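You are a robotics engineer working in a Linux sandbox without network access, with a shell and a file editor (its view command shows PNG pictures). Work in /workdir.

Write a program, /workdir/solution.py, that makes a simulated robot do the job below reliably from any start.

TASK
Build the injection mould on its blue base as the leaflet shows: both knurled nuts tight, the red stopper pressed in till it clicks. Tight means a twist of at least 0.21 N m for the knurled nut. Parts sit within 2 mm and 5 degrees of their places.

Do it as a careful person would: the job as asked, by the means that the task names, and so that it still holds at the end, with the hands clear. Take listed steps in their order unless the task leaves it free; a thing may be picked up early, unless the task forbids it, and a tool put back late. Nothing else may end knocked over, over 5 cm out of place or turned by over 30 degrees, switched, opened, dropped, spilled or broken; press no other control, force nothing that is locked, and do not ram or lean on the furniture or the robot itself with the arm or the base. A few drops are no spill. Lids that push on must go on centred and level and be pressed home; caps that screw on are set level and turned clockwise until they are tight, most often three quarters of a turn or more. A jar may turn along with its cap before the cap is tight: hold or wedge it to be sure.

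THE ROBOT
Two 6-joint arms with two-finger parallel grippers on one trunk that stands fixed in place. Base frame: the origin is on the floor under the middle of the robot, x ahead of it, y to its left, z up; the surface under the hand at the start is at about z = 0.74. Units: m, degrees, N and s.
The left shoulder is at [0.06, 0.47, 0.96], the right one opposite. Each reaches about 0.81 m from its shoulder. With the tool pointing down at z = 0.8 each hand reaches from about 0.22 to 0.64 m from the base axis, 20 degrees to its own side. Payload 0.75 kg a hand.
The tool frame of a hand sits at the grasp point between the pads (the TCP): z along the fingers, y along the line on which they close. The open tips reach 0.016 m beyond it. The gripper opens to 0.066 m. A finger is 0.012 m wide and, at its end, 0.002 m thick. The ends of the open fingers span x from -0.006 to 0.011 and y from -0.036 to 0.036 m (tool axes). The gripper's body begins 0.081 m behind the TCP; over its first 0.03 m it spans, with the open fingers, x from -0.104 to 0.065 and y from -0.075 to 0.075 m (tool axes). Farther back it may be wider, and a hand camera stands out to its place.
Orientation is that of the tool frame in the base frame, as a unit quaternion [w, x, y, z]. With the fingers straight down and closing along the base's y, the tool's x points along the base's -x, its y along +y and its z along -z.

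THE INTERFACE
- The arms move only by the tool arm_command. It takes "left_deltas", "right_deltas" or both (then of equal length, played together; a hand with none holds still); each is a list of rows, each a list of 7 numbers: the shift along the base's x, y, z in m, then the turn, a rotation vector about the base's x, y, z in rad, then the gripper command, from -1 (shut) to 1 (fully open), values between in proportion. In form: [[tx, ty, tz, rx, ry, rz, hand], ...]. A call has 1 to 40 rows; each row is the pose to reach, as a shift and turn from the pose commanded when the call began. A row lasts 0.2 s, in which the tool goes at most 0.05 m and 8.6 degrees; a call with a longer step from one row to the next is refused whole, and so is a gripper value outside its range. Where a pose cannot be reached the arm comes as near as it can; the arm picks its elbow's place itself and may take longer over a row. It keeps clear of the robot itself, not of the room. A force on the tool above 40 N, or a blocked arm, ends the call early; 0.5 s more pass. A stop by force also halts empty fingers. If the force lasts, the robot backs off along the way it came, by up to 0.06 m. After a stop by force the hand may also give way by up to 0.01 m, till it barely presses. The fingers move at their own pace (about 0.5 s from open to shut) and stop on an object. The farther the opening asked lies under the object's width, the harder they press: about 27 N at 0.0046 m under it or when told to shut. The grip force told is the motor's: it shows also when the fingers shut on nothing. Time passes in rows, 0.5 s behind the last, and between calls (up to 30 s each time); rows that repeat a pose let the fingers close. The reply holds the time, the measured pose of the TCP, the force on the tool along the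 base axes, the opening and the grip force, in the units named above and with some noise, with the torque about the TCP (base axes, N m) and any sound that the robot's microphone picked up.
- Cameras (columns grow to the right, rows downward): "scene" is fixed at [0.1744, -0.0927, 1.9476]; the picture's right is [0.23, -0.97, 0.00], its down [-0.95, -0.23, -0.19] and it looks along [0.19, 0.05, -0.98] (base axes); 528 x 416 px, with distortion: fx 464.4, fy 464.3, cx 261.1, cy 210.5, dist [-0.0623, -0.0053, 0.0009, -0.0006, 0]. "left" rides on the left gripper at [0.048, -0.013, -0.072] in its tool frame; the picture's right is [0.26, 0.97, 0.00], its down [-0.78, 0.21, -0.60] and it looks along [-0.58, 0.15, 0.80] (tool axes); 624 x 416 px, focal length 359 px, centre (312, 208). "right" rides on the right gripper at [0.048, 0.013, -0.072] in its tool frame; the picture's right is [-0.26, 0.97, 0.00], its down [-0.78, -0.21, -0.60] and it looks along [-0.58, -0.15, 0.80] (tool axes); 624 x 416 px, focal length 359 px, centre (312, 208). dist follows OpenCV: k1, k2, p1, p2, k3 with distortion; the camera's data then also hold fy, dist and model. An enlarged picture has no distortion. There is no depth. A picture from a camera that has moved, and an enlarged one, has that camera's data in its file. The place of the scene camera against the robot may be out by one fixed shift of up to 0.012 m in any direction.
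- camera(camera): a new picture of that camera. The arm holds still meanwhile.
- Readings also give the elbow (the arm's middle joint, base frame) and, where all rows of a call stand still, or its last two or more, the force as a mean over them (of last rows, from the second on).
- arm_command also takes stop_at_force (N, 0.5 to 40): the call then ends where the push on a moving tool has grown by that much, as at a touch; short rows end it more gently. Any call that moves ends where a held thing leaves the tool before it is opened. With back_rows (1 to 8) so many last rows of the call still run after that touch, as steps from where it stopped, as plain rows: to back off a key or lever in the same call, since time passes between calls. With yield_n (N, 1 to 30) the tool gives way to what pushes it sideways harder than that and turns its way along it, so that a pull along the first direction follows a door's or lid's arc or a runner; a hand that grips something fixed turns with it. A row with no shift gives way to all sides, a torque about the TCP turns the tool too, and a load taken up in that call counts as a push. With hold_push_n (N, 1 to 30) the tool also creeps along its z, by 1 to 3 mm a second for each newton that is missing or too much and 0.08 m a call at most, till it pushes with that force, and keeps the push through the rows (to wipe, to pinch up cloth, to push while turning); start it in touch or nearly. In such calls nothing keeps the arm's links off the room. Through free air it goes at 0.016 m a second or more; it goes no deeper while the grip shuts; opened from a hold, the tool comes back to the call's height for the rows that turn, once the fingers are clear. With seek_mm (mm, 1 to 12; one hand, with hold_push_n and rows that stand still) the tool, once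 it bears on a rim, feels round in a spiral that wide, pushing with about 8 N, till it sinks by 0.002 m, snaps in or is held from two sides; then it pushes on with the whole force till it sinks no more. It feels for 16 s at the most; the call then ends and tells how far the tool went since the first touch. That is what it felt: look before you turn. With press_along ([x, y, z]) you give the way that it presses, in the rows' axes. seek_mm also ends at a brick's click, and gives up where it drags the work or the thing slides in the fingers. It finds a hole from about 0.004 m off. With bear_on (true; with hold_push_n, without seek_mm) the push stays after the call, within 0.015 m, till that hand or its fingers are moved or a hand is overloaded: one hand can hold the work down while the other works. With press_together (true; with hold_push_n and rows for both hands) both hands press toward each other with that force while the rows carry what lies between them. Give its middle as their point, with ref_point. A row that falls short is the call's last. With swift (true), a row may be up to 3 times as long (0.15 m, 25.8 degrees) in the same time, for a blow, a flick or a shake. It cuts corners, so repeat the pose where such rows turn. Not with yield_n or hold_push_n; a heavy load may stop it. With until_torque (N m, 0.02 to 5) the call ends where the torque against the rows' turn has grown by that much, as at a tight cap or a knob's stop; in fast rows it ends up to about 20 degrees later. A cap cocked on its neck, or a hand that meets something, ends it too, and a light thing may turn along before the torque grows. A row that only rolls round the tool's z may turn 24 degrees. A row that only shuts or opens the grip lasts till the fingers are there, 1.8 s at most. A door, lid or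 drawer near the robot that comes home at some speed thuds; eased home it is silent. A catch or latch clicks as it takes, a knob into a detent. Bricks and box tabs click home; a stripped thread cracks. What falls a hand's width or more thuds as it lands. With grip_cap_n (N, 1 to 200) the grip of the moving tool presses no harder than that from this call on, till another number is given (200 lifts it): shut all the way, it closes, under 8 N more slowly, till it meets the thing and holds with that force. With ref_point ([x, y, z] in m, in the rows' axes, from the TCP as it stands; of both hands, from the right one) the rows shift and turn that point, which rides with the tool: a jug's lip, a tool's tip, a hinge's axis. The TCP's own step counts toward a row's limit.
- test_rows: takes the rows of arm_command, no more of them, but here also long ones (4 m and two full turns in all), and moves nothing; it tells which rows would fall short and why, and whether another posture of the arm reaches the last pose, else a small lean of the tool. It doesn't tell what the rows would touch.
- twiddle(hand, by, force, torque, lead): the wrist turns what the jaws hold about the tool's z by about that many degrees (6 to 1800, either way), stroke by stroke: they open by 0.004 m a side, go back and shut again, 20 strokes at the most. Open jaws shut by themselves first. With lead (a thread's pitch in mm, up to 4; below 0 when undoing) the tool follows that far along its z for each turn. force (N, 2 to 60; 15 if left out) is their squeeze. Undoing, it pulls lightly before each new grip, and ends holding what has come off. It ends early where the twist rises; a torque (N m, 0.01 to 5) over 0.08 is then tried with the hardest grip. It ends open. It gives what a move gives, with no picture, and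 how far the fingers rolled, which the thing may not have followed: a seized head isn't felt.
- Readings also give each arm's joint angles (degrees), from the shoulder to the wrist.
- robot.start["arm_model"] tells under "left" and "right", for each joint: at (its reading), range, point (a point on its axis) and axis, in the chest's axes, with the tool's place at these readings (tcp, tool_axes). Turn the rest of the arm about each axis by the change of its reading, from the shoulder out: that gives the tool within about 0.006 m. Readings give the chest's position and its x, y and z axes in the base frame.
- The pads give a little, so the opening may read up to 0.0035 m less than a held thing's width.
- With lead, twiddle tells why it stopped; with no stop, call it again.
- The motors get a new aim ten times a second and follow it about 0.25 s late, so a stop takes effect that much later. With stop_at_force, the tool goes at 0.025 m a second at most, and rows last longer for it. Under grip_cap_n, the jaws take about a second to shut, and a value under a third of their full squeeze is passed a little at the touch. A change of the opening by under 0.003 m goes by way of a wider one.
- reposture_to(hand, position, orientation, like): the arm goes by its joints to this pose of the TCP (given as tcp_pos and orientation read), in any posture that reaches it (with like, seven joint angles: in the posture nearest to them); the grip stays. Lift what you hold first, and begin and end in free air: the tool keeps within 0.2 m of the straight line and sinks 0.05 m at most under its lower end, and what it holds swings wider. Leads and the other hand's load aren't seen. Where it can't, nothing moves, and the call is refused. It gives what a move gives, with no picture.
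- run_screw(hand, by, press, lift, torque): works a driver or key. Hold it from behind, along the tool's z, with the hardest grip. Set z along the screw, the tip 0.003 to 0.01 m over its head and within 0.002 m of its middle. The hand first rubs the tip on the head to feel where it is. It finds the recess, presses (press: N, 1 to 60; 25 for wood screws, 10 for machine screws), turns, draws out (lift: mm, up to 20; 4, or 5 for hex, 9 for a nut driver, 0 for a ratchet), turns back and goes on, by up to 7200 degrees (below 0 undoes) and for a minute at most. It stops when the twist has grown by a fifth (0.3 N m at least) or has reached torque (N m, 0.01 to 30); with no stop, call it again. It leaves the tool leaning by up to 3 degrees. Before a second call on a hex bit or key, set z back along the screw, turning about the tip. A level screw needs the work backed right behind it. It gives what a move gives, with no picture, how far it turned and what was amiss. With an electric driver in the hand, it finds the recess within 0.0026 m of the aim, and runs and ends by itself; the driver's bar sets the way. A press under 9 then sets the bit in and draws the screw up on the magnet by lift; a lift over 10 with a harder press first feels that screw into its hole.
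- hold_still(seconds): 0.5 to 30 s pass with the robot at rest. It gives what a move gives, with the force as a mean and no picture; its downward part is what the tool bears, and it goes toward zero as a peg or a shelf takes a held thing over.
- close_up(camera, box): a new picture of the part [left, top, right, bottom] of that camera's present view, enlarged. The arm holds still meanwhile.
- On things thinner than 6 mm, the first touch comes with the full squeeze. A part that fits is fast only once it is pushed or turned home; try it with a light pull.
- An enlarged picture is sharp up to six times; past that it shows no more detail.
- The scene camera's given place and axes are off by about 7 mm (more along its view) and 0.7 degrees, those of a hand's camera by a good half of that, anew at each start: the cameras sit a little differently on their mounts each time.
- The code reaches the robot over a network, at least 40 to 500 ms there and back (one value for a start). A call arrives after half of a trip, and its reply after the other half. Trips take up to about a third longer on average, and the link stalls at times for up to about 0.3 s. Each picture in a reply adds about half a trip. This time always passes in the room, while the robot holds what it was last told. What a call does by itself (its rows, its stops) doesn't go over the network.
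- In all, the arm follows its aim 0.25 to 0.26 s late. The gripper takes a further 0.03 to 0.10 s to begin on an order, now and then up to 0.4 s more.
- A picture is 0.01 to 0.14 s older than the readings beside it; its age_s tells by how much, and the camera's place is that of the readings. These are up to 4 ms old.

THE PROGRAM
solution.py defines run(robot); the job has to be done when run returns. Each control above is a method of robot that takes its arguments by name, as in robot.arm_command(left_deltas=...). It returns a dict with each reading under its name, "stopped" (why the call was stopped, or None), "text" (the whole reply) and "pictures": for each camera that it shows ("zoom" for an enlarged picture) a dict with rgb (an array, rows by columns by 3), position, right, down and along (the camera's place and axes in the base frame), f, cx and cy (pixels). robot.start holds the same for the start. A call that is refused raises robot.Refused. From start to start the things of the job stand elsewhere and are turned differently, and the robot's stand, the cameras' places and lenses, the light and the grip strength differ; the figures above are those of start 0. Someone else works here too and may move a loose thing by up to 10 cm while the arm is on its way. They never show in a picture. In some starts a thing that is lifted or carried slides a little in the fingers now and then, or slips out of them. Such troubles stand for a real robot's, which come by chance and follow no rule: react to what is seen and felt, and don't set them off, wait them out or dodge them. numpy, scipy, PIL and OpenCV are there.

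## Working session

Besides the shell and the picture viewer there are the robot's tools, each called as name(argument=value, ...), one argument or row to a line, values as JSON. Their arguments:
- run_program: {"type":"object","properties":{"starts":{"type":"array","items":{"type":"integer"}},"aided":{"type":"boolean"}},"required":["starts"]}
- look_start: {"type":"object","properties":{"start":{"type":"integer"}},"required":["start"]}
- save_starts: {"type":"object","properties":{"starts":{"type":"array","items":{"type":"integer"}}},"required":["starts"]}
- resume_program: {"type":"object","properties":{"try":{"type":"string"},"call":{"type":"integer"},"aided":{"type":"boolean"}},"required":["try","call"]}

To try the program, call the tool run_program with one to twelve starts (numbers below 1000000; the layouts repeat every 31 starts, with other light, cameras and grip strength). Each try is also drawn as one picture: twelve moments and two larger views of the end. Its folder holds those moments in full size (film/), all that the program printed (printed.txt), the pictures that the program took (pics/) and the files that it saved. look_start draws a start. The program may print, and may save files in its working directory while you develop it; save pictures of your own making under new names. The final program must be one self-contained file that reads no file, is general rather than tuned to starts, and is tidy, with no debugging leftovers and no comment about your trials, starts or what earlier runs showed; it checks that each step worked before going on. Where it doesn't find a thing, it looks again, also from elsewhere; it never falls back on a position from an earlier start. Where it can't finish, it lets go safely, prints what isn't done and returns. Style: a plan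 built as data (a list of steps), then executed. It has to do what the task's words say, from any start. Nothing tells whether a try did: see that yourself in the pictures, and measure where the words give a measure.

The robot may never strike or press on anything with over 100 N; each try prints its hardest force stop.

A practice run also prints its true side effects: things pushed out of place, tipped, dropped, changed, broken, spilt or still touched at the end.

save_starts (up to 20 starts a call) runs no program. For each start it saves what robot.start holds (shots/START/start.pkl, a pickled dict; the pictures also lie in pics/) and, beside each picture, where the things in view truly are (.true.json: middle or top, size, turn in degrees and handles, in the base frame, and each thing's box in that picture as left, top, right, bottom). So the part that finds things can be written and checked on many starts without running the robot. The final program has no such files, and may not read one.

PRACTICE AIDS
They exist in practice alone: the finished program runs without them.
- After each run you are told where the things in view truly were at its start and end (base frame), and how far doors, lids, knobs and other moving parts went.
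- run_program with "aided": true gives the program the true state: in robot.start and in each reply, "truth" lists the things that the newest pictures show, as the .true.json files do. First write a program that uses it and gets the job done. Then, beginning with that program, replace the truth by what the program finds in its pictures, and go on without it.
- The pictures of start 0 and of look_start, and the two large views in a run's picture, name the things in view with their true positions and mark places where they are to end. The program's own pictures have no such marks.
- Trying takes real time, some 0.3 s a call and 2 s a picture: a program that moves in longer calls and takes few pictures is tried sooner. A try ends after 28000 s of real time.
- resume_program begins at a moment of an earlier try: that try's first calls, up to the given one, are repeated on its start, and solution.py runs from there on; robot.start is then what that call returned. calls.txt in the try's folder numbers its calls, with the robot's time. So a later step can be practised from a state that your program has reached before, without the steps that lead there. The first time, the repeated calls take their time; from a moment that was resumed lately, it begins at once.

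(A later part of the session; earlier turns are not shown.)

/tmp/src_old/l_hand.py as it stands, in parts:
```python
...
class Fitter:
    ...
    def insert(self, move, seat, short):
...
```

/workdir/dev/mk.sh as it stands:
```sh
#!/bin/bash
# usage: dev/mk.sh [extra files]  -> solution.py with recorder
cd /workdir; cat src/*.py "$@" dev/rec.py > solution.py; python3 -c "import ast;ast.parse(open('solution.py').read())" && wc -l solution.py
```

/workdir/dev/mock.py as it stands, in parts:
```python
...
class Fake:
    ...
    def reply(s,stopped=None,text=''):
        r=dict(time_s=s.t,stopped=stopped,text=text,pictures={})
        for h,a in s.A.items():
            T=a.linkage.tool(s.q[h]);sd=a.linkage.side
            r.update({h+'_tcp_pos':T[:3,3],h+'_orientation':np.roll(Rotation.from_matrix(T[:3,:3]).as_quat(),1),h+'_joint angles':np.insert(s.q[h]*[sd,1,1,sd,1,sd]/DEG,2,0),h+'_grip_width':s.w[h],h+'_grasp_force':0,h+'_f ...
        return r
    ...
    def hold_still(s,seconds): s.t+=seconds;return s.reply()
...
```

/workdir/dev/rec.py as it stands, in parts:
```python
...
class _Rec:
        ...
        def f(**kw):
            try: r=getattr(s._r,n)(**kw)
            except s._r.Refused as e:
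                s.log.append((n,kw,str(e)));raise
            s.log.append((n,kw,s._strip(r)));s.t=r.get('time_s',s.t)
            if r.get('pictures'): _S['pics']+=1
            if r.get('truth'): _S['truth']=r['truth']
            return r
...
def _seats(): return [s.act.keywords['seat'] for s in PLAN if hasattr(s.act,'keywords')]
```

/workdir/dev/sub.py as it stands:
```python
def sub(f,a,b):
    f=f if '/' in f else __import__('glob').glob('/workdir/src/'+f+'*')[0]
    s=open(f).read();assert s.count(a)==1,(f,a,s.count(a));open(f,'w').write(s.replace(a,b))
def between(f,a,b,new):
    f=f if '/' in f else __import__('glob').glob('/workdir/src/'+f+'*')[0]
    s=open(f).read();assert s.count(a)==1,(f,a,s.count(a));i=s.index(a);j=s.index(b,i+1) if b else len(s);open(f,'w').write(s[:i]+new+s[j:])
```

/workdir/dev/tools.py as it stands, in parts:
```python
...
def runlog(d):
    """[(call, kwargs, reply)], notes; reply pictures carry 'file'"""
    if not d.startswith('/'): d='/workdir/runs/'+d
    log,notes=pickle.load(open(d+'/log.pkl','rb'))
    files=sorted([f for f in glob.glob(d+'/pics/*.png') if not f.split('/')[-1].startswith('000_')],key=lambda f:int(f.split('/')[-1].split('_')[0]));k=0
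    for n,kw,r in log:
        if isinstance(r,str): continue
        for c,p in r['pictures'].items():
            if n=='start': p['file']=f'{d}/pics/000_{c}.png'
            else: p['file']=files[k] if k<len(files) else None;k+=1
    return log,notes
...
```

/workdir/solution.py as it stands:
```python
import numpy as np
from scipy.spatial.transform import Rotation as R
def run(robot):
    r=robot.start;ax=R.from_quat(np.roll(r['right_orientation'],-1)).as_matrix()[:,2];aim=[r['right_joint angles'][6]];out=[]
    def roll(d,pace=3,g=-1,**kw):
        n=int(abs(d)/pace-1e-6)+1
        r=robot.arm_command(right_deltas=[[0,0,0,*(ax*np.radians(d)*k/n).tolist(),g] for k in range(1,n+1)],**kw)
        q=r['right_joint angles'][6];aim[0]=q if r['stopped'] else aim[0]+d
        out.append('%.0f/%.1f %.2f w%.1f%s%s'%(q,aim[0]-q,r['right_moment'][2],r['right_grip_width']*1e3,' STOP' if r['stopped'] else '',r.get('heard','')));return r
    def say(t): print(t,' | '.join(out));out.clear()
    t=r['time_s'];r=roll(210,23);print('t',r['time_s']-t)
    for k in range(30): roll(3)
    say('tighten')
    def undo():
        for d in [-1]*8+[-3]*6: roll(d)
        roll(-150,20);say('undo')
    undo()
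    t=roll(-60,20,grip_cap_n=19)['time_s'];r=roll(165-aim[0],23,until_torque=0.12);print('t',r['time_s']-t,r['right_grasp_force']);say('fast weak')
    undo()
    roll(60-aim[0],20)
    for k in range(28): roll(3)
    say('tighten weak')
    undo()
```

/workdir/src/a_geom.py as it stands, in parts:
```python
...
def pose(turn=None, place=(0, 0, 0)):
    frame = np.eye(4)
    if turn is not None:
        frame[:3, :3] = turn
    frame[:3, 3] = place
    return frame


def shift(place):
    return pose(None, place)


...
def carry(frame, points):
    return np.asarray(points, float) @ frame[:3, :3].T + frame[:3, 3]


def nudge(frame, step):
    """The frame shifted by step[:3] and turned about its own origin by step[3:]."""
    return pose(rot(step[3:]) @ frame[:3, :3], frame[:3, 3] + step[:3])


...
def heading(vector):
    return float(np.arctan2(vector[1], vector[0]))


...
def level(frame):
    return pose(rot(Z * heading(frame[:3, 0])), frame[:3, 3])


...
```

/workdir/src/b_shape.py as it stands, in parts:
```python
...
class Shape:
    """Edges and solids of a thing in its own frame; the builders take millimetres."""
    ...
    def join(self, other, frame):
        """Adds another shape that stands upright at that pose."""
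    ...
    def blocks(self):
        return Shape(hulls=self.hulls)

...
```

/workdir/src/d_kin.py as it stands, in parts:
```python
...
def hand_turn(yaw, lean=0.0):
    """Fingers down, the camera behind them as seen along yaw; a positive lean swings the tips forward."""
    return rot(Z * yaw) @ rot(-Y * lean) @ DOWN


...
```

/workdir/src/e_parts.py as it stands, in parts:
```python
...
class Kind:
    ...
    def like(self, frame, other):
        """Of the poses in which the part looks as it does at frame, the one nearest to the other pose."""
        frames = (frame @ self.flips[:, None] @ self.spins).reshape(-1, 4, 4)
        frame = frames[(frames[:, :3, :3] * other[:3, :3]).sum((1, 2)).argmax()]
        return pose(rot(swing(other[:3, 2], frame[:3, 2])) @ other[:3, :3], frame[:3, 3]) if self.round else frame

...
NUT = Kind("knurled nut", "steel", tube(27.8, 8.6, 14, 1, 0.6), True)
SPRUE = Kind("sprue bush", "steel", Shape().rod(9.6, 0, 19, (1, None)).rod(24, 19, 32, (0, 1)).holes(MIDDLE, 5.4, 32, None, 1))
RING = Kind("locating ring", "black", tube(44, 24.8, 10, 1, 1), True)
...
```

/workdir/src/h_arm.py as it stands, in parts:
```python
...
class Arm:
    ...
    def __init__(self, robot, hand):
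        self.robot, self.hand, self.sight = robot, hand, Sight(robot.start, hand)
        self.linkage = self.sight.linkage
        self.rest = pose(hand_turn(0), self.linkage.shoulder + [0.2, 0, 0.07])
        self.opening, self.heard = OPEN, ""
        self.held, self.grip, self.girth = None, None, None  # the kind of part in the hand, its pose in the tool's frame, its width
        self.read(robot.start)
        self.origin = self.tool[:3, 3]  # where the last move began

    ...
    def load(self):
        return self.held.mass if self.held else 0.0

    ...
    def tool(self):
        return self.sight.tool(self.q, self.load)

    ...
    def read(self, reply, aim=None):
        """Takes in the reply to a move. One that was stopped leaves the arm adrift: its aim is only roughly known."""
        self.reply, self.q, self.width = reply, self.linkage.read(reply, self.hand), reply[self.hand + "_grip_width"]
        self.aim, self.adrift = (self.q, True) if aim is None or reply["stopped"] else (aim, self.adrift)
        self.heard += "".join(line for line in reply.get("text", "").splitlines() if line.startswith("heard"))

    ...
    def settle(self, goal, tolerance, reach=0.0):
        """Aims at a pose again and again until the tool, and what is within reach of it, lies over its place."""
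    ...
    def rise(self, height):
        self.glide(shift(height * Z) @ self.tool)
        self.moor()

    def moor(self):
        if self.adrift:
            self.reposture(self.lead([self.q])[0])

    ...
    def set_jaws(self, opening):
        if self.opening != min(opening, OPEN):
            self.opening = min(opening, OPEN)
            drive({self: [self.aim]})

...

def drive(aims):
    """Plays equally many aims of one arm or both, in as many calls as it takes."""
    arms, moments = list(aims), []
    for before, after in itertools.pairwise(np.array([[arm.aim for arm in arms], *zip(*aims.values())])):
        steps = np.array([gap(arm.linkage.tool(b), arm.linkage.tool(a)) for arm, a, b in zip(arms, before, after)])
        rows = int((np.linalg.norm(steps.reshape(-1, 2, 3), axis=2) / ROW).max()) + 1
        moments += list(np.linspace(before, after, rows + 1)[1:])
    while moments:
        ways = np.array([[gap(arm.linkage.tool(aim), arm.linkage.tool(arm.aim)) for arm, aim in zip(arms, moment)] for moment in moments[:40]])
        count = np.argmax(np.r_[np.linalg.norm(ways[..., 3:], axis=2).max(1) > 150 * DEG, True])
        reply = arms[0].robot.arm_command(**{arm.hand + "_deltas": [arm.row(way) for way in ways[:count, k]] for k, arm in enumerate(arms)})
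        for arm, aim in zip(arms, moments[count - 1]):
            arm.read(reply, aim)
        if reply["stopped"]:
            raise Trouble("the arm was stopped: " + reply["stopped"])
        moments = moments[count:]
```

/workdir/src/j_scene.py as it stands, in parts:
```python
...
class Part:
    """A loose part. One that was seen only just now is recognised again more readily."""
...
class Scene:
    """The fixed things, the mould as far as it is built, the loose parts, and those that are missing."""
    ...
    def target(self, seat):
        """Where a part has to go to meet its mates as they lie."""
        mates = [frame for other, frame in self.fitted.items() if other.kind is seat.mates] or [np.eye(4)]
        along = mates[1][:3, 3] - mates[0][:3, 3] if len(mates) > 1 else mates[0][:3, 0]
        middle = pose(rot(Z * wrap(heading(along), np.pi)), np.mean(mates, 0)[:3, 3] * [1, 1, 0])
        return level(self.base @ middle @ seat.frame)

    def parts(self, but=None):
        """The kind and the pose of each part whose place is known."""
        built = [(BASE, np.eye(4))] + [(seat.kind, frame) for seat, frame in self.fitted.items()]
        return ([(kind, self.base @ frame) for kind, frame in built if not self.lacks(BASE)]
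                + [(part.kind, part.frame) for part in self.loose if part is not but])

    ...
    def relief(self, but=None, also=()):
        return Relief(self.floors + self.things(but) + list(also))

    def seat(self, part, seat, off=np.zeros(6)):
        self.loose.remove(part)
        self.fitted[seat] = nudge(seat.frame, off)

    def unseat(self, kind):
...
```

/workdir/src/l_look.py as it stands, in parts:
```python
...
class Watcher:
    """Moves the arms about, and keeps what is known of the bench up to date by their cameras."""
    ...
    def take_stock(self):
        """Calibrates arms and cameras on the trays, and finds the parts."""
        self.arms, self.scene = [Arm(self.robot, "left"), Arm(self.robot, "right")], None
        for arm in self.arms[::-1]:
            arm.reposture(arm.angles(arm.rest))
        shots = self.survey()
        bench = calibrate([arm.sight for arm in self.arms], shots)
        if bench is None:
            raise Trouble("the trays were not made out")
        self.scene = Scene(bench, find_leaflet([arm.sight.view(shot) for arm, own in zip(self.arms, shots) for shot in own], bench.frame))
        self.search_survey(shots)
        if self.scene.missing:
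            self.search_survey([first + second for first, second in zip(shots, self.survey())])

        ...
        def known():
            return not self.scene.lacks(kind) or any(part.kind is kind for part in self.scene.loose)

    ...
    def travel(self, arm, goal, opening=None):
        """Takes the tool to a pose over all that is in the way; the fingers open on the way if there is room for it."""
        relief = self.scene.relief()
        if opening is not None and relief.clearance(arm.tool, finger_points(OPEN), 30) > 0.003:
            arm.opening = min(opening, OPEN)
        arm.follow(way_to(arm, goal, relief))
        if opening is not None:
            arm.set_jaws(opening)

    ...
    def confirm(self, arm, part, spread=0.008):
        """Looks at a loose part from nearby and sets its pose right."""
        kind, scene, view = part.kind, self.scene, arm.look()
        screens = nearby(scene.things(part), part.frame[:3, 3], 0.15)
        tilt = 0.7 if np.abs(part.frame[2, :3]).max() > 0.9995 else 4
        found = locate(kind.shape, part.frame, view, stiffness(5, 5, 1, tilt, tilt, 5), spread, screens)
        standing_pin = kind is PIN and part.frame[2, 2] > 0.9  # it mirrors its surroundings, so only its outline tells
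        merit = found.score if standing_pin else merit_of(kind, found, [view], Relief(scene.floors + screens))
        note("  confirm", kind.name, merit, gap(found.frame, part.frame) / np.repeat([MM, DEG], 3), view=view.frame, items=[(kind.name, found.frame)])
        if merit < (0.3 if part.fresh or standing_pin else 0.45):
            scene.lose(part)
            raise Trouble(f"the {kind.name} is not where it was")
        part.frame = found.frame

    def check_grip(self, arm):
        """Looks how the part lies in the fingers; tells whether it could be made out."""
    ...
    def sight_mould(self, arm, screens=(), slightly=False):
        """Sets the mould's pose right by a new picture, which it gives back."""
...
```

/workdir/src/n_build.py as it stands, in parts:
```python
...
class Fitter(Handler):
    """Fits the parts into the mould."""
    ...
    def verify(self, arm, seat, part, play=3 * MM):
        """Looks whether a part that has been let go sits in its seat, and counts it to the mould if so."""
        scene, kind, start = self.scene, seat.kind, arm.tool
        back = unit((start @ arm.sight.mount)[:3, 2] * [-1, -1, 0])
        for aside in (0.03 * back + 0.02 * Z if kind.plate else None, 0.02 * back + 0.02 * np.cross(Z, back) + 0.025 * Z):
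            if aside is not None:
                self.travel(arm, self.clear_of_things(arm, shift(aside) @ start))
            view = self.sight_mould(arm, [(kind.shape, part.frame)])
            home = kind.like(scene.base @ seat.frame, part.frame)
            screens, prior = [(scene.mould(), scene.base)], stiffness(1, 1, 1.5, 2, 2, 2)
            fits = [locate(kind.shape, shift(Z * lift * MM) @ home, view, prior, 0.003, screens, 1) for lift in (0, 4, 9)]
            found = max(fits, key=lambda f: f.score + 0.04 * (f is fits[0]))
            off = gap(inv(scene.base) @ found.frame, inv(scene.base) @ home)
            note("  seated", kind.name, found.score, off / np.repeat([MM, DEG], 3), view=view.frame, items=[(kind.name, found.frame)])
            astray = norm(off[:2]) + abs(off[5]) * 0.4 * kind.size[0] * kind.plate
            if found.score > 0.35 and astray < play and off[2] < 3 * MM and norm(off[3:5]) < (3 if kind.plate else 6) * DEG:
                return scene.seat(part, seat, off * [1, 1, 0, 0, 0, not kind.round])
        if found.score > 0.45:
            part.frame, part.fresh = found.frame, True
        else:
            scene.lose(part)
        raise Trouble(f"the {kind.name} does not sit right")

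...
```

resume_program(
  try="017_start14",
  call=118,
)

```text
start 14: the program ran to its end; ended at 421 s after 107 calls; force stops 0; side effects: mould nut0 is still touched; picture: runs/018_start14/film.png
truly, at the start (base frame, m): mould base middle [0.507, 0.059, 0.803], turned -93.0 degrees; ejector plate middle [0.393, 0.21, 0.753], turned 160.0 degrees; retainer plate middle [0.419, 0.533, 0.749], turned 68.0 degrees; core plate middle [0.595, 0.3, 0.756], turned -90.0 degrees; cavity plate middle [0.39, -0.15, 0.758], turned -90.0 degrees; top plate middle [0.554, -0.243, 0.754], turned 93.0 degrees; spacer block middle [0.51, 0.21, 0.769], turned 27.0 degrees; ejector pin middle [0.46, 0.445, 0.779], turned -90.0 degrees; return spring middle [0.542, 0.31, 0.759], turned 34.0 degrees; core insert middle [0.677, 0.415, 0.749], turned -38.0 degrees; guide bush middle [0.444, -0.322, 0.763], turned -41.0 degrees; spacer block middle [0.405, 0.133, 0.761], turned -70.0 degrees; ejector pin middle [0.46, 0.385, 0.779], turned -90.0 degrees; return spring middle [0.464, 0.254, 0.759], turned -154.0 degrees; core insert middle [0.674, 0.531, 0.749], turned -55.0 degrees; guide bush middle [0.666, -0.155, 0.755], turned -110.0 degrees
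truly, at the end (base frame, m): mould base middle [0.34, 0.042, 0.803], turned -90.0 degrees; ejector plate middle [0.393, 0.21, 0.753], turned 160.0 degrees; retainer plate middle [0.419, 0.533, 0.749], turned 68.0 degrees; core plate middle [0.595, 0.3, 0.756], turned -90.0 degrees; cavity plate middle [0.39, -0.15, 0.758], turned -90.0 degrees; top plate middle [0.554, -0.243, 0.754], turned 93.0 degrees; spacer block middle [0.51, 0.21, 0.769], turned 27.0 degrees; ejector pin middle [0.46, 0.445, 0.779], turned -90.0 degrees; return spring middle [0.542, 0.31, 0.759], turned 34.0 degrees; core insert middle [0.677, 0.415, 0.749], turned -38.0 degrees; spacer block middle [0.403, 0.296, 0.769], turned -119.0 degrees; ejector pin middle [0.46, 0.385, 0.779], turned -90.0 degrees; return spring middle [0.464, 0.254, 0.759], turned -154.0 degrees; core insert middle [0.674, 0.531, 0.749], turned -55.0 degrees; guide bush middle [0.666, -0.155, 0.755], turned -110.0 degrees; sprue bush middle [0.687, -0.377, 0.756], turned 62.0 degrees
t 2.6999999999999886
tighten 48/1.9 0.11 w26.4 | 52/1.2 0.04 w26.4 | 54/1.8 0.11 w26.2 | 57/1.9 0.06 w26.2 | 61/1.7 0.11 w25.9 | 63/2.0 0.08 w25.9 | 66/1.8 0.10 w25.9 | 69/1.9 0.10 w25.9 | 73/1.7 0.06 w25.7 | 75/2.0 0.14 w25.9 | 78/2.1 0.13 w25.9 | 81/1.9 0.11 w25.9 | 84/2.0 0.10 w25.9 | 87/2.0 0.08 w25.9 | 90/2.3 0.12 w25.7 | 93/2.3 0.16 w25.7 | 96/2.1 0.16 w25.7 | 99/2.3 0.22 w25.9 | 102/2.4 0.20 w25.9 | 106/1.8 -0.01 w24.5 | 108/2.4 0.08 w24.0 | 111/2.3 0.11 w23.5 | 114/2.3 0.15 w23.0 | 117/2.2 0.18 w22.8 | 120/2.2 0.20 w22.8 | 123/2.4 0.21 w22.8 | 126/2.1 0.06 w0.0 | 127/0.0 -0.07 w0.0 STOP | 129/1.1 0.05 w0.0 | 132/0.6 0.03 w0.0 | 135/0.8 0.06 w0.0
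undo 135/0.0 -0.07 w0.0 | 134/-0.2 -0.06 w0.0 | 133/-0.2 -0.04 w0.0 | 132/-0.2 -0.03 w0.0 | 131/0.0 -0.06 w0.0 | 130/0.0 -0.02 w0.0 | 129/-0.2 -0.09 w0.0 | 128/0.2 -0.05 w0.0 | 125/-0.0 -0.04 w0.0 | 122/0.2 -0.06 w0.0 | 119/-0.0 -0.09 w0.0 | 116/0.1 -0.03 w0.0 | 112/0.2 -0.06 w0.0 | 110/-0.0 -0.04 w0.0 | -37/-3.1 -0.10 w0.0
t 3.2000000000000455 26.7
fast weak -96/-3.8 -0.05 w0.0 | 164/0.5 0.02 w0.0
undo 165/-0.6 -0.03 w0.0 | 164/-0.6 -0.06 w0.0 | 163/-0.7 -0.09 w0.0 | 162/-0.6 -0.07 w0.0 | 161/-0.8 -0.11 w0.0 | 160/-0.6 -0.07 w0.0 | 158/-0.4 -0.04 w0.0 | 157/-0.3 -0.09 w0.0 | 154/-0.5 -0.05 w0.0 | 151/0.1 -0.05 w0.0 | 148/-0.2 -0.03 w0.0 | 146/-0.5 -0.07 w0.0 | 142/-0.4 -0.02 w0.0 | 139/-0.2 -0.05 w0.0 | -9/-2.4 -0.07 w0.0
tighten weak 60/0.0 0.09 w0.0 | 63/-0.1 0.05 w0.0 | 66/-0.1 0.07 w0.0 | 69/0.2 0.08 w0.0 | 72/0.4 0.05 w0.0 | 75/0.4 0.04 w0.0 | 78/0.5 0.05 w0.0 | 80/0.5 0.06 w0.0 | 84/0.5 0.07 w0.0 | 87/0.3 0.09 w0.0 | 89/0.8 0.09 w0.0 | 92/0.6 0.07 w0.0 | 95/0.6 0.03 w0.0 | 98/0.6 0.02 w0.0 | 101/0.7 0.10 w0.0 | 104/0.7 0.05 w0.0 | 107/0.7 0.07 w0.0 | 110/0.7 0.04 w0.0 | 113/0.8 0.05 w0.0 | 116/0.9 0.05 w0.0 | 119/0.6 0.11 w0.0 | 122/0.5 0.05 w0.0 | 125/0.8 0.05 w0.0 | 128/0.5 0.09 w0.0 | 132/0.5 0.10 w0.0 | 134/0.7 0.06 w0.0 | 137/0.6 0.07 w0.0 | 140/0.7 0.03 w0.0 | 143/0.6 0.05 w0.0
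undo 143/0.0 -0.03 w0.0 | 142/0.0 -0.06 w0.0 | 141/0.1 -0.04 w0.0 | 140/0.0 -0.08 w0.0 | 139/0.0 -0.02 w0.0 | 138/-0.1 -0.07 w0.0 | 137/-0.1 -0.09 w0.0 | 136/-0.2 -0.06 w0.0 | 133/-0.2 -0.08 w0.0 | 130/0.1 -0.08 w0.0 | 127/-0.1 -0.05 w0.0 | 124/-0.3 -0.05 w0.0 | 121/-0.3 -0.04 w0.0 | 118/-0.1 -0.06 w0.0 | -29/-3.3 -0.07 w0.0
```

```bash
cd /workdir && grep -n "Bench" src/*.py | head -4; cat > dev/resume.py <<'E'
"""resume.py RUN_START CALL -> /tmp/state.py : the last state noted at or before that call; Fitter(robot) then starts from it"""
import sys,pickle
log,notes=pickle.load(open('runs/'+sys.argv[1].replace('_','_start')+'/log.pkl','rb'))
c,p,t,kw=[n for n in notes if n[3].get('state') and n[0]<=int(sys.argv[2])][-1];print('state at call',c,t)
st={k:v for k,v in log[0][2].items() if k not in('truth','text')}
open('/tmp/state.py','w').write(f'''

_STATE={kw['state']!r}
_START={pickle.dumps(st)!r}
_init=Watcher.__init__
def _resumed(f,robot):
    import pickle
    now,S=robot.start,pickle.loads(_STATE);robot.start=pickle.loads(_START);K={{k.name:k for k in KINDS}}
    for p in robot.start['pictures'].values(): p['rgb']=np.zeros((416,624,3),np.uint8)
    _init(f,robot);f.arms=both_arms(robot)
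    now=robot.hold_still(seconds=0.5)
    frame,hulls,rods,pins=S['bench'];f.scene=s=Scene(Bench(frame,Shape(hulls,rods),pins),S['leaflet'])
    for a,(e,m,b,adrift,opening,aim,q,w) in zip(f.arms,S['arms']):
        a.linkage.errors,a.sight.mount,a.sight.backdrop,a.opening=e,m,(b,s.bench.trays.blocks()),opening;a.read(now)
    s.base,s.placed=S['base'],S['placed']
    s.fitted=[k for n,x,*_ in S['fitted'] for k in _seats() if (k.kind.name,k.x)==(n,x)]
    s.loose,s.missing=([Part(K[n],*r) for n,*r in S[k]] for k in('loose','missing'))
Watcher.__init__=_resumed
''')
E
grep -n "backdrop =" src/*.py; grep -n "fitted\|mates\|target(" src/*.py dev/rec.py dev/mock.py | cut -c1-150; cat dev/mock.py
```

```text
src/f_calib.py:48:Bench = namedtuple("Bench", "frame trays pins")
src/f_calib.py:103:    return Bench(bench, trays, carry(left, np.c_[PIN_SOCKETS, [TRAY[2]] * 2] * MM))
src/f_calib.py:14:        self.backdrop = None  # the table's colour in this camera, and the trays
src/f_calib.py:30:        backdrop = View(dict(shots[0].picture, rgb=np.clip(brightest, 70, 130)), self.mount)
src/f_calib.py:102:        sight.backdrop = table_colour([sight.view(shot) for shot in own], bench), trays
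src/j_scene.py:19:        self.fitted = {}                      # for each seat that is filled, its part's pose against the base
src/j_scene.py:26:        for seat, frame in self.fitted.items():
src/j_scene.py:34:    def target(self, seat):
src/j_scene.py:35:        """Where a part has to go to meet its mates as they lie."""
src/j_scene.py:36:        mates = [frame for other, frame in self.fitted.items() if other.kind is seat.mates] or [np.eye(4)]
src/j_scene.py:37:        along = mates[1][:3, 3] - mates[0][:3, 3] if len(mates) > 1 else mates[0][:3, 0]
src/j_scene.py:38:        middle = pose(rot(Z * wrap(heading(along), np.pi)), np.mean(mates, 0)[:3, 3] * [1, 1, 0])
src/j_scene.py:43:        built = [(BASE, np.eye(4))] + [(seat.kind, frame) for seat, frame in self.fitted.items()]
src/j_scene.py:55:        self.fitted[seat] = nudge(seat.frame, off)
src/j_scene.py:58:        """Counts the fitted parts of a kind as loose again."""
src/j_scene.py:59:        self.loose += [Part(kind, self.base @ self.fitted.pop(seat), True) for seat in list(self.fitted) if seat.kind is kind]
src/k_steps.py:3:class Seat(namedtuple("Seat", "kind x z gates mates", defaults=[None])):
src/l_look.py:171:        note("  mould", found.score, found.support, gap(found.frame, scene.base if slightly else scene.standing()) / np.repeat([MM, 
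src/n_build.py:20:        return shift(Z * (height + self.bias - self.seat.z) * MM + aside) @ self.seat.kind.like(self.scene.target(self.seat), self.f
src/n_build.py:54:        parts = sorted((part for part in scene.loose if part.kind is kind), key=lambda part: norm(gap(part.frame, scene.target(seat)
src/n_build.py:70:        self.travel(arm, self.vantage(arm, job.at(seat.gates[0] + 22) @ inv(arm.grip), scene.target(seat)[:3, 3]))
src/n_build.py:97:        if job.seat.mates in (PIN, CAVITY):
src/n_build.py:98:            self.scene.unseat(job.seat.mates)
src/z_main.py:11:    return Step(words, functools.partial(skill, seat=seat), lambda scene: seat in scene.fitted)
dev/rec.py:39:    if len(s.fitted)>_S.get('n',0):
dev/rec.py:41:            if b and t['name']==list(s.fitted)[-1].kind.name and norm(np.subtract(t['centre'],b[0]['centre'])[:2])<.1: note('  TRUE',t['
dev/rec.py:42:    _S['n']=len(s.fitted)
dev/rec.py:43:    return _pickle.dumps(dict(arms=[(a.linkage.errors,a.sight.mount,a.sight.backdrop[0],a.adrift,a.opening,a.aim,a.q,a.width) for a in f
"""mock.py [-f RATE] S.. : whole plan against a kinematic fake robot; vision gives back what is expected, failing at RATE"""
import sys;sys.path.insert(0,'dev')
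from tools import *
import traceback,random
load()
args=sys.argv[1:];RATE=0
if args[0]=='-f': RATE=float(args[1]);args=args[2:]
V=len(args)==1
_n=note
def note(*a,**k):
    if V and 'follow' not in a[0]: _n('%.0f'%R.t,*a)
    if a[0]=='STEP': R.steps.append(a[1])
_dump=lambda f:0
@functools.lru_cache(None)
def fpts(w):
    rows=np.transpose([np.interp(np.arange(16,-54,-3),FINGER[::-1,0],c[::-1]) for c in FINGER.T]);rows[:,3]=np.maximum(rows[:,3],3);rows[:,4]=np.maximum(rows[:,4],3)
    return np.vstack([finger_section(r,w,s) for r in rows for s in(-1,1)])*MM
class Fake:
    class Refused(Exception): pass
    def __init__(s,start):
        s.start=dict(start,pictures={c:rgb(p) for c,p in start['pictures'].items()});s.t=0;s.pics=0;s.shut={};s.steps=[];s.hits={}
    def bind(s,f):
        s.f=f;s.A={a.hand:a for a in f.arms};s.q={h:a.q for h,a in s.A.items()};s.cmd={h:a.linkage.tool(a.q) for h,a in s.A.items()};s.w={h:OPEN for h in s.A};s.g={h:0 for h in s.A}
    def reply(s,stopped=None,text=''):
        r=dict(time_s=s.t,stopped=stopped,text=text,pictures={})
        for h,a in s.A.items():
            T=a.linkage.tool(s.q[h]);sd=a.linkage.side
            r.update({h+'_tcp_pos':T[:3,3],h+'_orientation':np.roll(Rotation.from_matrix(T[:3,:3]).as_quat(),1),h+'_joint angles':np.insert(s.q[h]*[sd,1,1,sd,1,sd]/DEG,2,0),h+'_grip_width':s.w[h],h+'_grasp_force':0,h+'_ft_force':[0,0,0],h+'_moment':[0,0,.4]})
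        return r
    def go(s,h,T):
        a=s.A[h];L=a.linkage;aim=L.angles(T);aim[5]=s.q[h][5]+wrap(aim[5]-s.q[h][5])
        if norm(gap(L.tool(aim),T))>.003: s.hit('unreach',norm(gap(L.tool(aim),T))/MM)
        over=np.maximum(L.limits[:,0]-aim,aim-L.limits[:,1])
        if over.max()>0: s.hit('limit%d'%over.argmax(),over.max()/DEG)
        tq=L.torques(aim,a.load)-Arm.BORNE*L.torques(aim);eq=aim+tq/Arm.SPRINGS;fr=Arm.FRICTION+Arm.BINDING*abs(tq)
        s.q[h]=np.clip(s.q[h],eq-fr,eq+fr);s.cmd[h]=T
    def hit(s,what,v):
        k=(len(s.steps),s.steps[-1][:24],what,sys._getframe(6).f_code.co_name,sys._getframe(7).f_code.co_name);s.hits[k]=max(s.hits.get(k,0),round(float(v),1))
    def arm_command(s,**kw):
        rel=s.f.scene.relief()
        for h,a in s.A.items():
            rows=kw.get(h+'_deltas')
            if rows is None: continue
            rows=np.array(rows);assert 1<=len(rows)<=40 and np.isfinite(rows).all() and abs(rows[:,6]).max()<=1,rows
            T0=s.cmd[h]
            for row in rows:
                T=nudge(T0,row[:6]);d=gap(T,s.cmd[h])
                if norm(d[:3])>.05 or norm(d[3:])>(8.6 if row[:3].any() else 24)*DEG: s.hit('REFUSED %.0f mm'%(norm(d[:3])/MM),norm(d[3:])/DEG)
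                s.go(h,T);want=(row[6]+1)/2*OPEN
                if want>.001 and s.shut.get(h): s.g[h]=0
                s.shut[h]=want<.001
                s.w[h]=want if want>.001 else s.g[h];tool=a.sight.tool(s.q[h],a.load)
                for nm,P in (('body',body_points(a.linkage.side)),('finger',fpts(round(s.w[h],3)))):
                    c=rel.clearance(tool,P,0)
                    if c<-.004 and not any(x.name in('tow','grasp_pillar','drag_plate') or x.name=='draw_base' and 'arm.' in x.line for x in traceback.extract_stack()): s.hit(nm,-c/MM)
            n=len(rows)
        s.t+=.2*n+.9
        for h,a in s.A.items():
            if a.held and s.g[h] and random.random()<RATE/6: s.g[h]=s.w[h]=0;s.lastseen(a.held);s.cmd[h]=a.linkage.tool(s.q[h]);return s.reply('held thing left the tool')
        if 'until_torque' in kw and random.random()<.2:
            for h,a in s.A.items():
                if h+'_deltas' in kw: s.q[h][5]-=.3;s.cmd[h]=a.linkage.tool(s.q[h])
            return s.reply('torque')
        return s.reply(text='heard: snap')
    def lastseen(s,kind): pass
    def reposture_to(s,hand,position,orientation,like):
        s.go(hand,pose(Rotation.from_quat(np.roll(orientation,-1)).as_matrix(),position));s.t+=2;return s.reply()
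    def twiddle(s,hand,**kw):
        s.t+=30;s.w[hand]=.036;s.g[hand]=0;a=s.A[hand];s.go(hand,shift(Z*(TABLE+.131-a.tool[2,3]))@s.cmd[hand]);return s.reply('the twist rose','the twist rose')
    def hold_still(s,seconds): s.t+=seconds;return s.reply()
    def camera(s,camera): s.pics+=1;s.t+=.5;return dict(pictures={camera:s.start['pictures'][camera]})
    def close_up(s,camera,box):
        assert 0<=box[0]<box[2]<=624 and 0<=box[1]<box[3]<=416 or s.start['pictures'][camera]['rgb'].shape[1]!=624,box
        s.pics+=1;s.t+=.5;return dict(pictures={'zoom':s.start['pictures'][camera]})
_fit=fit
def fake_fit(shape,start,views,prior,expected=None,screens=(),reaches=()):
    Trace(views[0],shape,start,screens)
    if not hasattr(views[0],'ok'): views[0].ok=random.random()>=RATE
    return Fit(start if expected is None else expected,.7*views[0].ok,100,np.eye(6))
overlap=lambda *a:1
_pick=Handler.pick
def pick(self,part,move):
    R.g[move.arm.hand]=move.girth;R.home.setdefault(part.kind,[]).append(part.frame);_pick(self,part,move)
Handler.pick=pick
_gp=Handler.grasp_pillar
def gp(self,arm,site): R.g[arm.hand]=PILLAR;return _gp(self,arm,site)
Handler.grasp_pillar=gp
_lose=Scene.lose
def lose(self,part):
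    f=part.frame
    if part.kind is not BASE and not poised(part.kind,f,self.relief(part)) and norm(gap(f,self.base)[:2])>.07 and part.kind in R.home: f=R.home[part.kind][-1]
    R.lost.append((part.kind,f));_lose(self,part)
Scene.lose=lose
def find(self,kinds):
    out=[x for x in R.lost if x[0] in kinds and random.random()>3*RATE][:1];R.lost=[x for x in R.lost if not any(x is o for o in out)];return [(*x,.7) for x in out]
Search.find=find
for s in map(int,args):
    random.seed(s);fit=_fit;run_='010' if s<12 else '011';b,S,Vw,log=calibrated(s,run_);R=Fake(log[0][2]);R.lost=[];R.home={}
    leaf=find_leaflet(Vw,b.frame);fit=fake_fit
    def take_stock(f):
        f.arms=[Arm(R,h) for h in('left','right')]
        for a,x in zip(f.arms,S): a.sight,a.linkage=x,x.linkage;a.q=a.aim=a.angles(a.rest);a.adrift=False
        f.scene=sc=Scene(b,leaf);K={k.name:k for k in KINDS};R.bind(f)
        for n,fr,m in pickle.load(open(f'/workdir/runs/{run_}_start{s}/found.pkl','rb')):
            sc.missing.remove([p for p in sc.missing if p.kind.name==n][0])
            if n=='mould base': sc.base=fr
            else: sc.loose.append(Part(K[n],fr))
    PLAN[0]=PLAN[0]._replace(act=take_stock);t0=time.time()
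    if os.environ.get('NONUT'): PLAN=[p._replace(act=functools.partial(Fitter.put_in,**p.act.keywords)) if p.words[:5] in('screw','press') else p for p in PLAN]
    print('=== start',s)
    try: run(R)
    except Exception: traceback.print_exc()
    print('sim %.0f s, %d pics, cpu %.0f'%(R.t,R.pics,time.time()-t0),{k[:28]:v for k,v in Counter(R.steps).items() if v>1},flush=True)
    for k,v in R.hits.items(): print('   ',k,v)
    if os.environ.get('POST'): exec(open(os.environ['POST']).read())
```

```bash
cd /workdir && export OMP_NUM_THREADS=1; git init -q 2>/dev/null; cp -r src /tmp/src_017; python3 - <<'E'
import sys;sys.path.insert(0,'dev')
from sub import *
sub('j','self.fitted = {}                      # for each seat that is filled, its part\'s pose against the base','self.fitted = []                      # the seats that are filled')
sub('j','''        for seat, frame in self.fitted.items():
            shape.join(seat.kind.shape, frame)''','''        for seat in self.fitted:
            shape.join(seat.kind.shape, seat.frame)''')
between('j','        """Where a part has to go to meet','\n    def parts','        return level(self.base @ seat.frame)\n')
sub('j','[(seat.kind, frame) for seat, frame in self.fitted.items()]','[(seat.kind, seat.frame) for seat in self.fitted]')
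sub('j','''seat, off=np.zeros(6)):
        self.loose.remove(part)
        self.fitted[seat] = nudge(seat.frame, off)''','''seat):
        self.loose.remove(part)
        self.fitted.append(seat)''')
sub('j','''        self.loose += [Part(kind, self.base @ self.fitted.pop(seat), True) for seat in list(self.fitted) if seat.kind is kind]''','''        self.loose += [Part(kind, self.target(seat), True) for seat in self.fitted if seat.kind is kind]
        self.fitted = [seat for seat in self.fitted if seat.kind is not kind]''')
sub('n','scene.seat(part, seat, off * [1, 1, 0, 0, 0, not kind.round])','scene.seat(part, seat)')
sub('h','''        self.opening, self.heard = OPEN, ""
''','''        self.partner, self.opening, self.heard = None, OPEN, ""
''')
sub('h','''One that was stopped leaves the arm adrift: its aim is only roughly known."""''','''One that was stopped leaves both arms adrift: their aims are only roughly known."""''')
sub('h','''        self.heard += ''','''        if aim is not None and reply["stopped"]:
            self.partner.read(reply)
        self.heard += ''')
sub('h','''def drive(aims):''','''def both_arms(robot):
    left, right = Arm(robot, "left"), Arm(robot, "right")
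    left.partner, right.partner = right, left
    return [left, right]


def drive(aims):''')
sub('l','[Arm(self.robot, "left"), Arm(self.robot, "right")]','both_arms(self.robot)')
sub('l','''        relief = self.scene.relief()
        if opening is not None and''','''        relief = self.scene.relief()
        arm.moor()
        if opening is not None and''')
sub('l','''        part.frame = found.frame

    def check_grip''','''        part.frame = kind.like(found.frame, part.frame)

    def check_grip''')
sub('e_parts','rod(9.6, 0, 19, (1, None)).rod(24, 19, 32, (0, 1))','rod(9.6, 0, 18.5, (1, None)).rod(24, 18.5, 32, (0, 1))')
sub('/workdir/dev/resume.py','s.bench.trays.blocks()','s.bench.trays')
sub('/workdir/dev/mock.py',"[Arm(R,h) for h in('left','right')]","both_arms(R)")
E
cat > dev/x8.py <<'E'


def run(robot):
    f=Fitter(robot);arm=f.arms[1];out=[];seat=[s for s in _seats() if s.kind is NUT][0]
    arm.opening=0;arm.set_jaws(.038);arm.rise(.03);arm.roll(0,22*DEG);f.sight_mould(arm)
    mid=f.scene.target(seat)[:3,3]
    def centre(x,z):
        T=pose(hand_turn(heading(-arm.tool[:3,0])),mid+(z+16)*MM*Z)@shift(-x*MM*X);arm.settle(T,.7*MM);out.append(str((gap(arm.tool,T)[:3]@T[:3,:3]/MM).round(1)))
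    def roll(a,pace=3,**kw):
        s=arm.roll(a*DEG,pace*DEG,**kw);o=carry(inv(arm.tool),mid)/MM
        out.append('%.0f/%.1f %.2f w%.1f x%.0f%s%s'%(arm.q[5]/DEG,(arm.aim-arm.q)[5]/DEG,arm.reply['right_moment'][2],arm.width*1e3,o[0],' STOP'*s,arm.reply.get('heard','')));return s
    def say(t): print(t,'|'.join(out));out.clear()
    def regrip(a,x,z=-4): arm.set_jaws(.038);arm.moor();arm.roll(a*DEG,22*DEG);centre(x,z);arm.set_jaws(0)
    def undo():
        regrip(0,2.5)
        for a in [-1,-2,-3,-4,-6,-9,-12,-16,-20,-25,-30,-40]: roll(a)
        roll(-150,20);say('undo')
    regrip(-160,1);roll(30,23);regrip(-30,2.5)
    for a in range(-10,110,4):
        if roll(a,4) or arm.width<.024 or arm.reply['right_moment'][2]>.9: break
    say('tighten');undo()
    regrip(-160,1);t=arm.reply['time_s'];roll(160,23,until_torque=.1);out.append('t %.1f'%(arm.reply['time_s']-t));say('fast');undo()
E
python3 dev/resume.py 017_14 118 && dev/mk.sh /tmp/state.py dev/x8.py
```

```text
state at call 69 STEP nut
2236 solution.py
```

resume_program(
  try="017_start14",
  call=118,
)

```text
start 14: the program ran to its end; ended at 315 s after 6 calls; force stops 0; side effects: none; picture: runs/019_start14/film.png
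truly, at the start (base frame, m): mould base middle [0.507, 0.059, 0.803], turned -93.0 degrees; ejector plate middle [0.393, 0.21, 0.753], turned 160.0 degrees; retainer plate middle [0.419, 0.533, 0.749], turned 68.0 degrees; core plate middle [0.595, 0.3, 0.756], turned -90.0 degrees; cavity plate middle [0.39, -0.15, 0.758], turned -90.0 degrees; top plate middle [0.554, -0.243, 0.754], turned 93.0 degrees; spacer block middle [0.51, 0.21, 0.769], turned 27.0 degrees; ejector pin middle [0.46, 0.445, 0.779], turned -90.0 degrees; return spring middle [0.542, 0.31, 0.759], turned 34.0 degrees; core insert middle [0.677, 0.415, 0.749], turned -38.0 degrees; guide bush middle [0.444, -0.322, 0.763], turned -41.0 degrees; spacer block middle [0.405, 0.133, 0.761], turned -70.0 degrees; ejector pin middle [0.46, 0.385, 0.779], turned -90.0 degrees; return spring middle [0.464, 0.254, 0.759], turned -154.0 degrees; core insert middle [0.674, 0.531, 0.749], turned -55.0 degrees; guide bush middle [0.666, -0.155, 0.755], turned -110.0 degrees
truly, at the end (base frame, m): mould base middle [0.34, 0.043, 0.803], turned -89.0 degrees; ejector plate middle [0.393, 0.21, 0.753], turned 160.0 degrees; retainer plate middle [0.419, 0.533, 0.749], turned 68.0 degrees; core plate middle [0.595, 0.3, 0.756], turned -90.0 degrees; cavity plate middle [0.39, -0.15, 0.758], turned -90.0 degrees; top plate middle [0.554, -0.243, 0.754], turned 93.0 degrees; spacer block middle [0.51, 0.21, 0.769], turned 27.0 degrees; ejector pin middle [0.46, 0.445, 0.779], turned -90.0 degrees; return spring middle [0.542, 0.31, 0.759], turned 34.0 degrees; core insert middle [0.677, 0.415, 0.749], turned -38.0 degrees; spacer block middle [0.403, 0.296, 0.769], turned -119.0 degrees; ejector pin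 middle [0.46, 0.385, 0.779], turned -90.0 degrees; return spring middle [0.464, 0.254, 0.759], turned -154.0 degrees; core insert middle [0.674, 0.531, 0.749], turned -55.0 degrees; guide bush middle [0.666, -0.155, 0.755], turned -110.0 degrees; sprue bush middle [0.687, -0.377, 0.756], turned 62.0 degrees
ution.py", line 2222, in run
    try: _run(r)
         ~~~~^^^
  File "solution.py", line 2175, in run
    arm.opening=0;arm.set_jaws(.038);arm.rise(.03);arm.roll(0,22*DEG);f.sight_mould(arm)
                                                                      ~~~~~~~~~~~~~^^^^^
  File "solution.py", line 1695, in sight_mould
    note("  mould", found.score, found.support, gap(found.frame, scene.base if slightly else scene.standing()) / np.repeat([MM, DEG], 3), view=view.frame, items=[("mould base", found.frame)] + [(s.kind.name, found.frame @ f) for s, f in scene.fitted.items()])
                                                                                                                                                                                                                                             ^^^^^^^^^^^^^^^^^^
AttributeError: 'list' object has no attribute 'items'
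```

```bash
cd /workdir && sed -i 's/found.frame @ f) for s, f in scene.fitted.items()/found.frame @ s.frame) for s in scene.fitted/' src/l_look.py && dev/mk.sh /tmp/state.py dev/x8.py
```

```text
2236 solution.py
```

resume_program(
  try="017_start14",
  call=118,
)

```text
start 14: the program ran to its end; ended at 415 s after 86 calls; force stops 0; side effects: mould nut0 is still touched; picture: runs/020_start14/film.png
truly, at the start (base frame, m): mould base middle [0.507, 0.059, 0.803], turned -93.0 degrees; ejector plate middle [0.393, 0.21, 0.753], turned 160.0 degrees; retainer plate middle [0.419, 0.533, 0.749], turned 68.0 degrees; core plate middle [0.595, 0.3, 0.756], turned -90.0 degrees; cavity plate middle [0.39, -0.15, 0.758], turned -90.0 degrees; top plate middle [0.554, -0.243, 0.754], turned 93.0 degrees; spacer block middle [0.51, 0.21, 0.769], turned 27.0 degrees; ejector pin middle [0.46, 0.445, 0.779], turned -90.0 degrees; return spring middle [0.542, 0.31, 0.759], turned 34.0 degrees; core insert middle [0.677, 0.415, 0.749], turned -38.0 degrees; guide bush middle [0.444, -0.322, 0.763], turned -41.0 degrees; spacer block middle [0.405, 0.133, 0.761], turned -70.0 degrees; ejector pin middle [0.46, 0.385, 0.779], turned -90.0 degrees; return spring middle [0.464, 0.254, 0.759], turned -154.0 degrees; core insert middle [0.674, 0.531, 0.749], turned -55.0 degrees; guide bush middle [0.666, -0.155, 0.755], turned -110.0 degrees
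truly, at the end (base frame, m): mould base middle [0.34, 0.043, 0.803], turned -90.0 degrees; ejector plate middle [0.393, 0.21, 0.753], turned 160.0 degrees; retainer plate middle [0.419, 0.533, 0.749], turned 68.0 degrees; core plate middle [0.595, 0.3, 0.756], turned -90.0 degrees; cavity plate middle [0.39, -0.15, 0.758], turned -90.0 degrees; top plate middle [0.554, -0.243, 0.754], turned 93.0 degrees; spacer block middle [0.51, 0.21, 0.769], turned 27.0 degrees; ejector pin middle [0.46, 0.445, 0.779], turned -90.0 degrees; return spring middle [0.542, 0.31, 0.759], turned 34.0 degrees; core insert middle [0.677, 0.415, 0.749], turned -38.0 degrees; spacer block middle [0.403, 0.296, 0.769], turned -119.0 degrees; ejector pin middle [0.46, 0.385, 0.779], turned -90.0 degrees; return spring middle [0.464, 0.254, 0.759], turned -154.0 degrees; core insert middle [0.674, 0.531, 0.749], turned -55.0 degrees; guide bush middle [0.666, -0.155, 0.755], turned -110.0 degrees; sprue bush middle [0.687, -0.377, 0.756], turned 62.0 degrees
tighten [0.1 0.4 0.4]|29/1.0 0.09 w26.9 x-0|[ 0.5 -0.  -0. ]|-10/0.3 0.08 w25.9 x2|-7/0.6 0.10 w25.9 x2|-3/0.6 0.07 w25.9 x2|2/0.3 0.08 w25.9 x2|6/0.5 0.05 w25.9 x2|9/0.8 0.10 w25.9 x2|13/0.7 0.08 w25.9 x2|17/0.6 0.08 w25.9 x2|21/0.7 0.14 w25.9 x2|25/0.8 0.24 w25.9 x2|29/0.9 0.26 w25.9 x2|33/0.8 0.32 w25.9 x2|37/0.8 0.36 w25.9 x3|41/1.1 0.37 w25.9 x3|45/1.2 0.38 w25.9 x3|49/1.3 0.55 w26.2 x3|53/1.3 0.51 w26.4 x3|57/0.9 0.46 w26.9 x4|61/1.1 0.44 w26.9 x5|65/0.8 0.32 w26.9 x5|69/1.0 0.28 w26.9 x6|73/0.8 0.14 w26.4 x7|77/0.9 0.22 w25.9 x8|81/1.2 0.34 w25.9 x8|85/1.3 0.49 w25.9 x8|89/1.5 0.53 w25.9 x9|93/1.2 0.47 w26.2 x10|97/0.9 0.27 w25.7 x11|101/0.8 0.35 w25.0 x12|105/1.2 0.42 w24.7 x13
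undo [-0.  0. -0.]|0/-1.1 -0.41 w26.6 x2|-1/-1.3 -0.39 w26.6 x2|-2/-1.4 -0.39 w26.6 x2|-3/-1.1 -0.39 w26.6 x2|-5/-1.2 -0.37 w26.6 x2|-8/-1.1 -0.32 w26.6 x2|-11/-1.0 -0.35 w26.6 x2|-15/-0.7 -0.22 w26.6 x2|-19/-0.9 -0.22 w26.6 x2|-24/-0.6 -0.13 w26.6 x2|-29/-0.6 -0.09 w26.6 x2|-39/-0.5 -0.09 w26.6 x2|-149/-0.9 -0.10 w25.9 x1
fast [ 0.4 -0.1  0.7]|-8/0.0 -0.21 w25.9 x-3 STOP|t 3.5
undo [ 0.1  0.3 -0.2]|-0/-0.5 -0.14 w26.4 x3|-2/-0.4 -0.10 w26.4 x3|-3/0.0 0.02 w26.2 x3|-4/-0.3 0.01 w26.2 x3|-5/-0.7 -0.19 w25.9 x3|-8/-0.7 -0.18 w25.9 x3|-11/-0.5 -0.14 w25.9 x4|-15/-0.6 -0.15 w25.9 x4|-19/-0.8 -0.12 w25.9 x4|-24/-0.7 -0.12 w25.9 x4|-29/-0.6 -0.09 w25.9 x4|-39/-0.5 -0.12 w25.9 x4|-149/-0.9 -0.12 w25.9 x5
```

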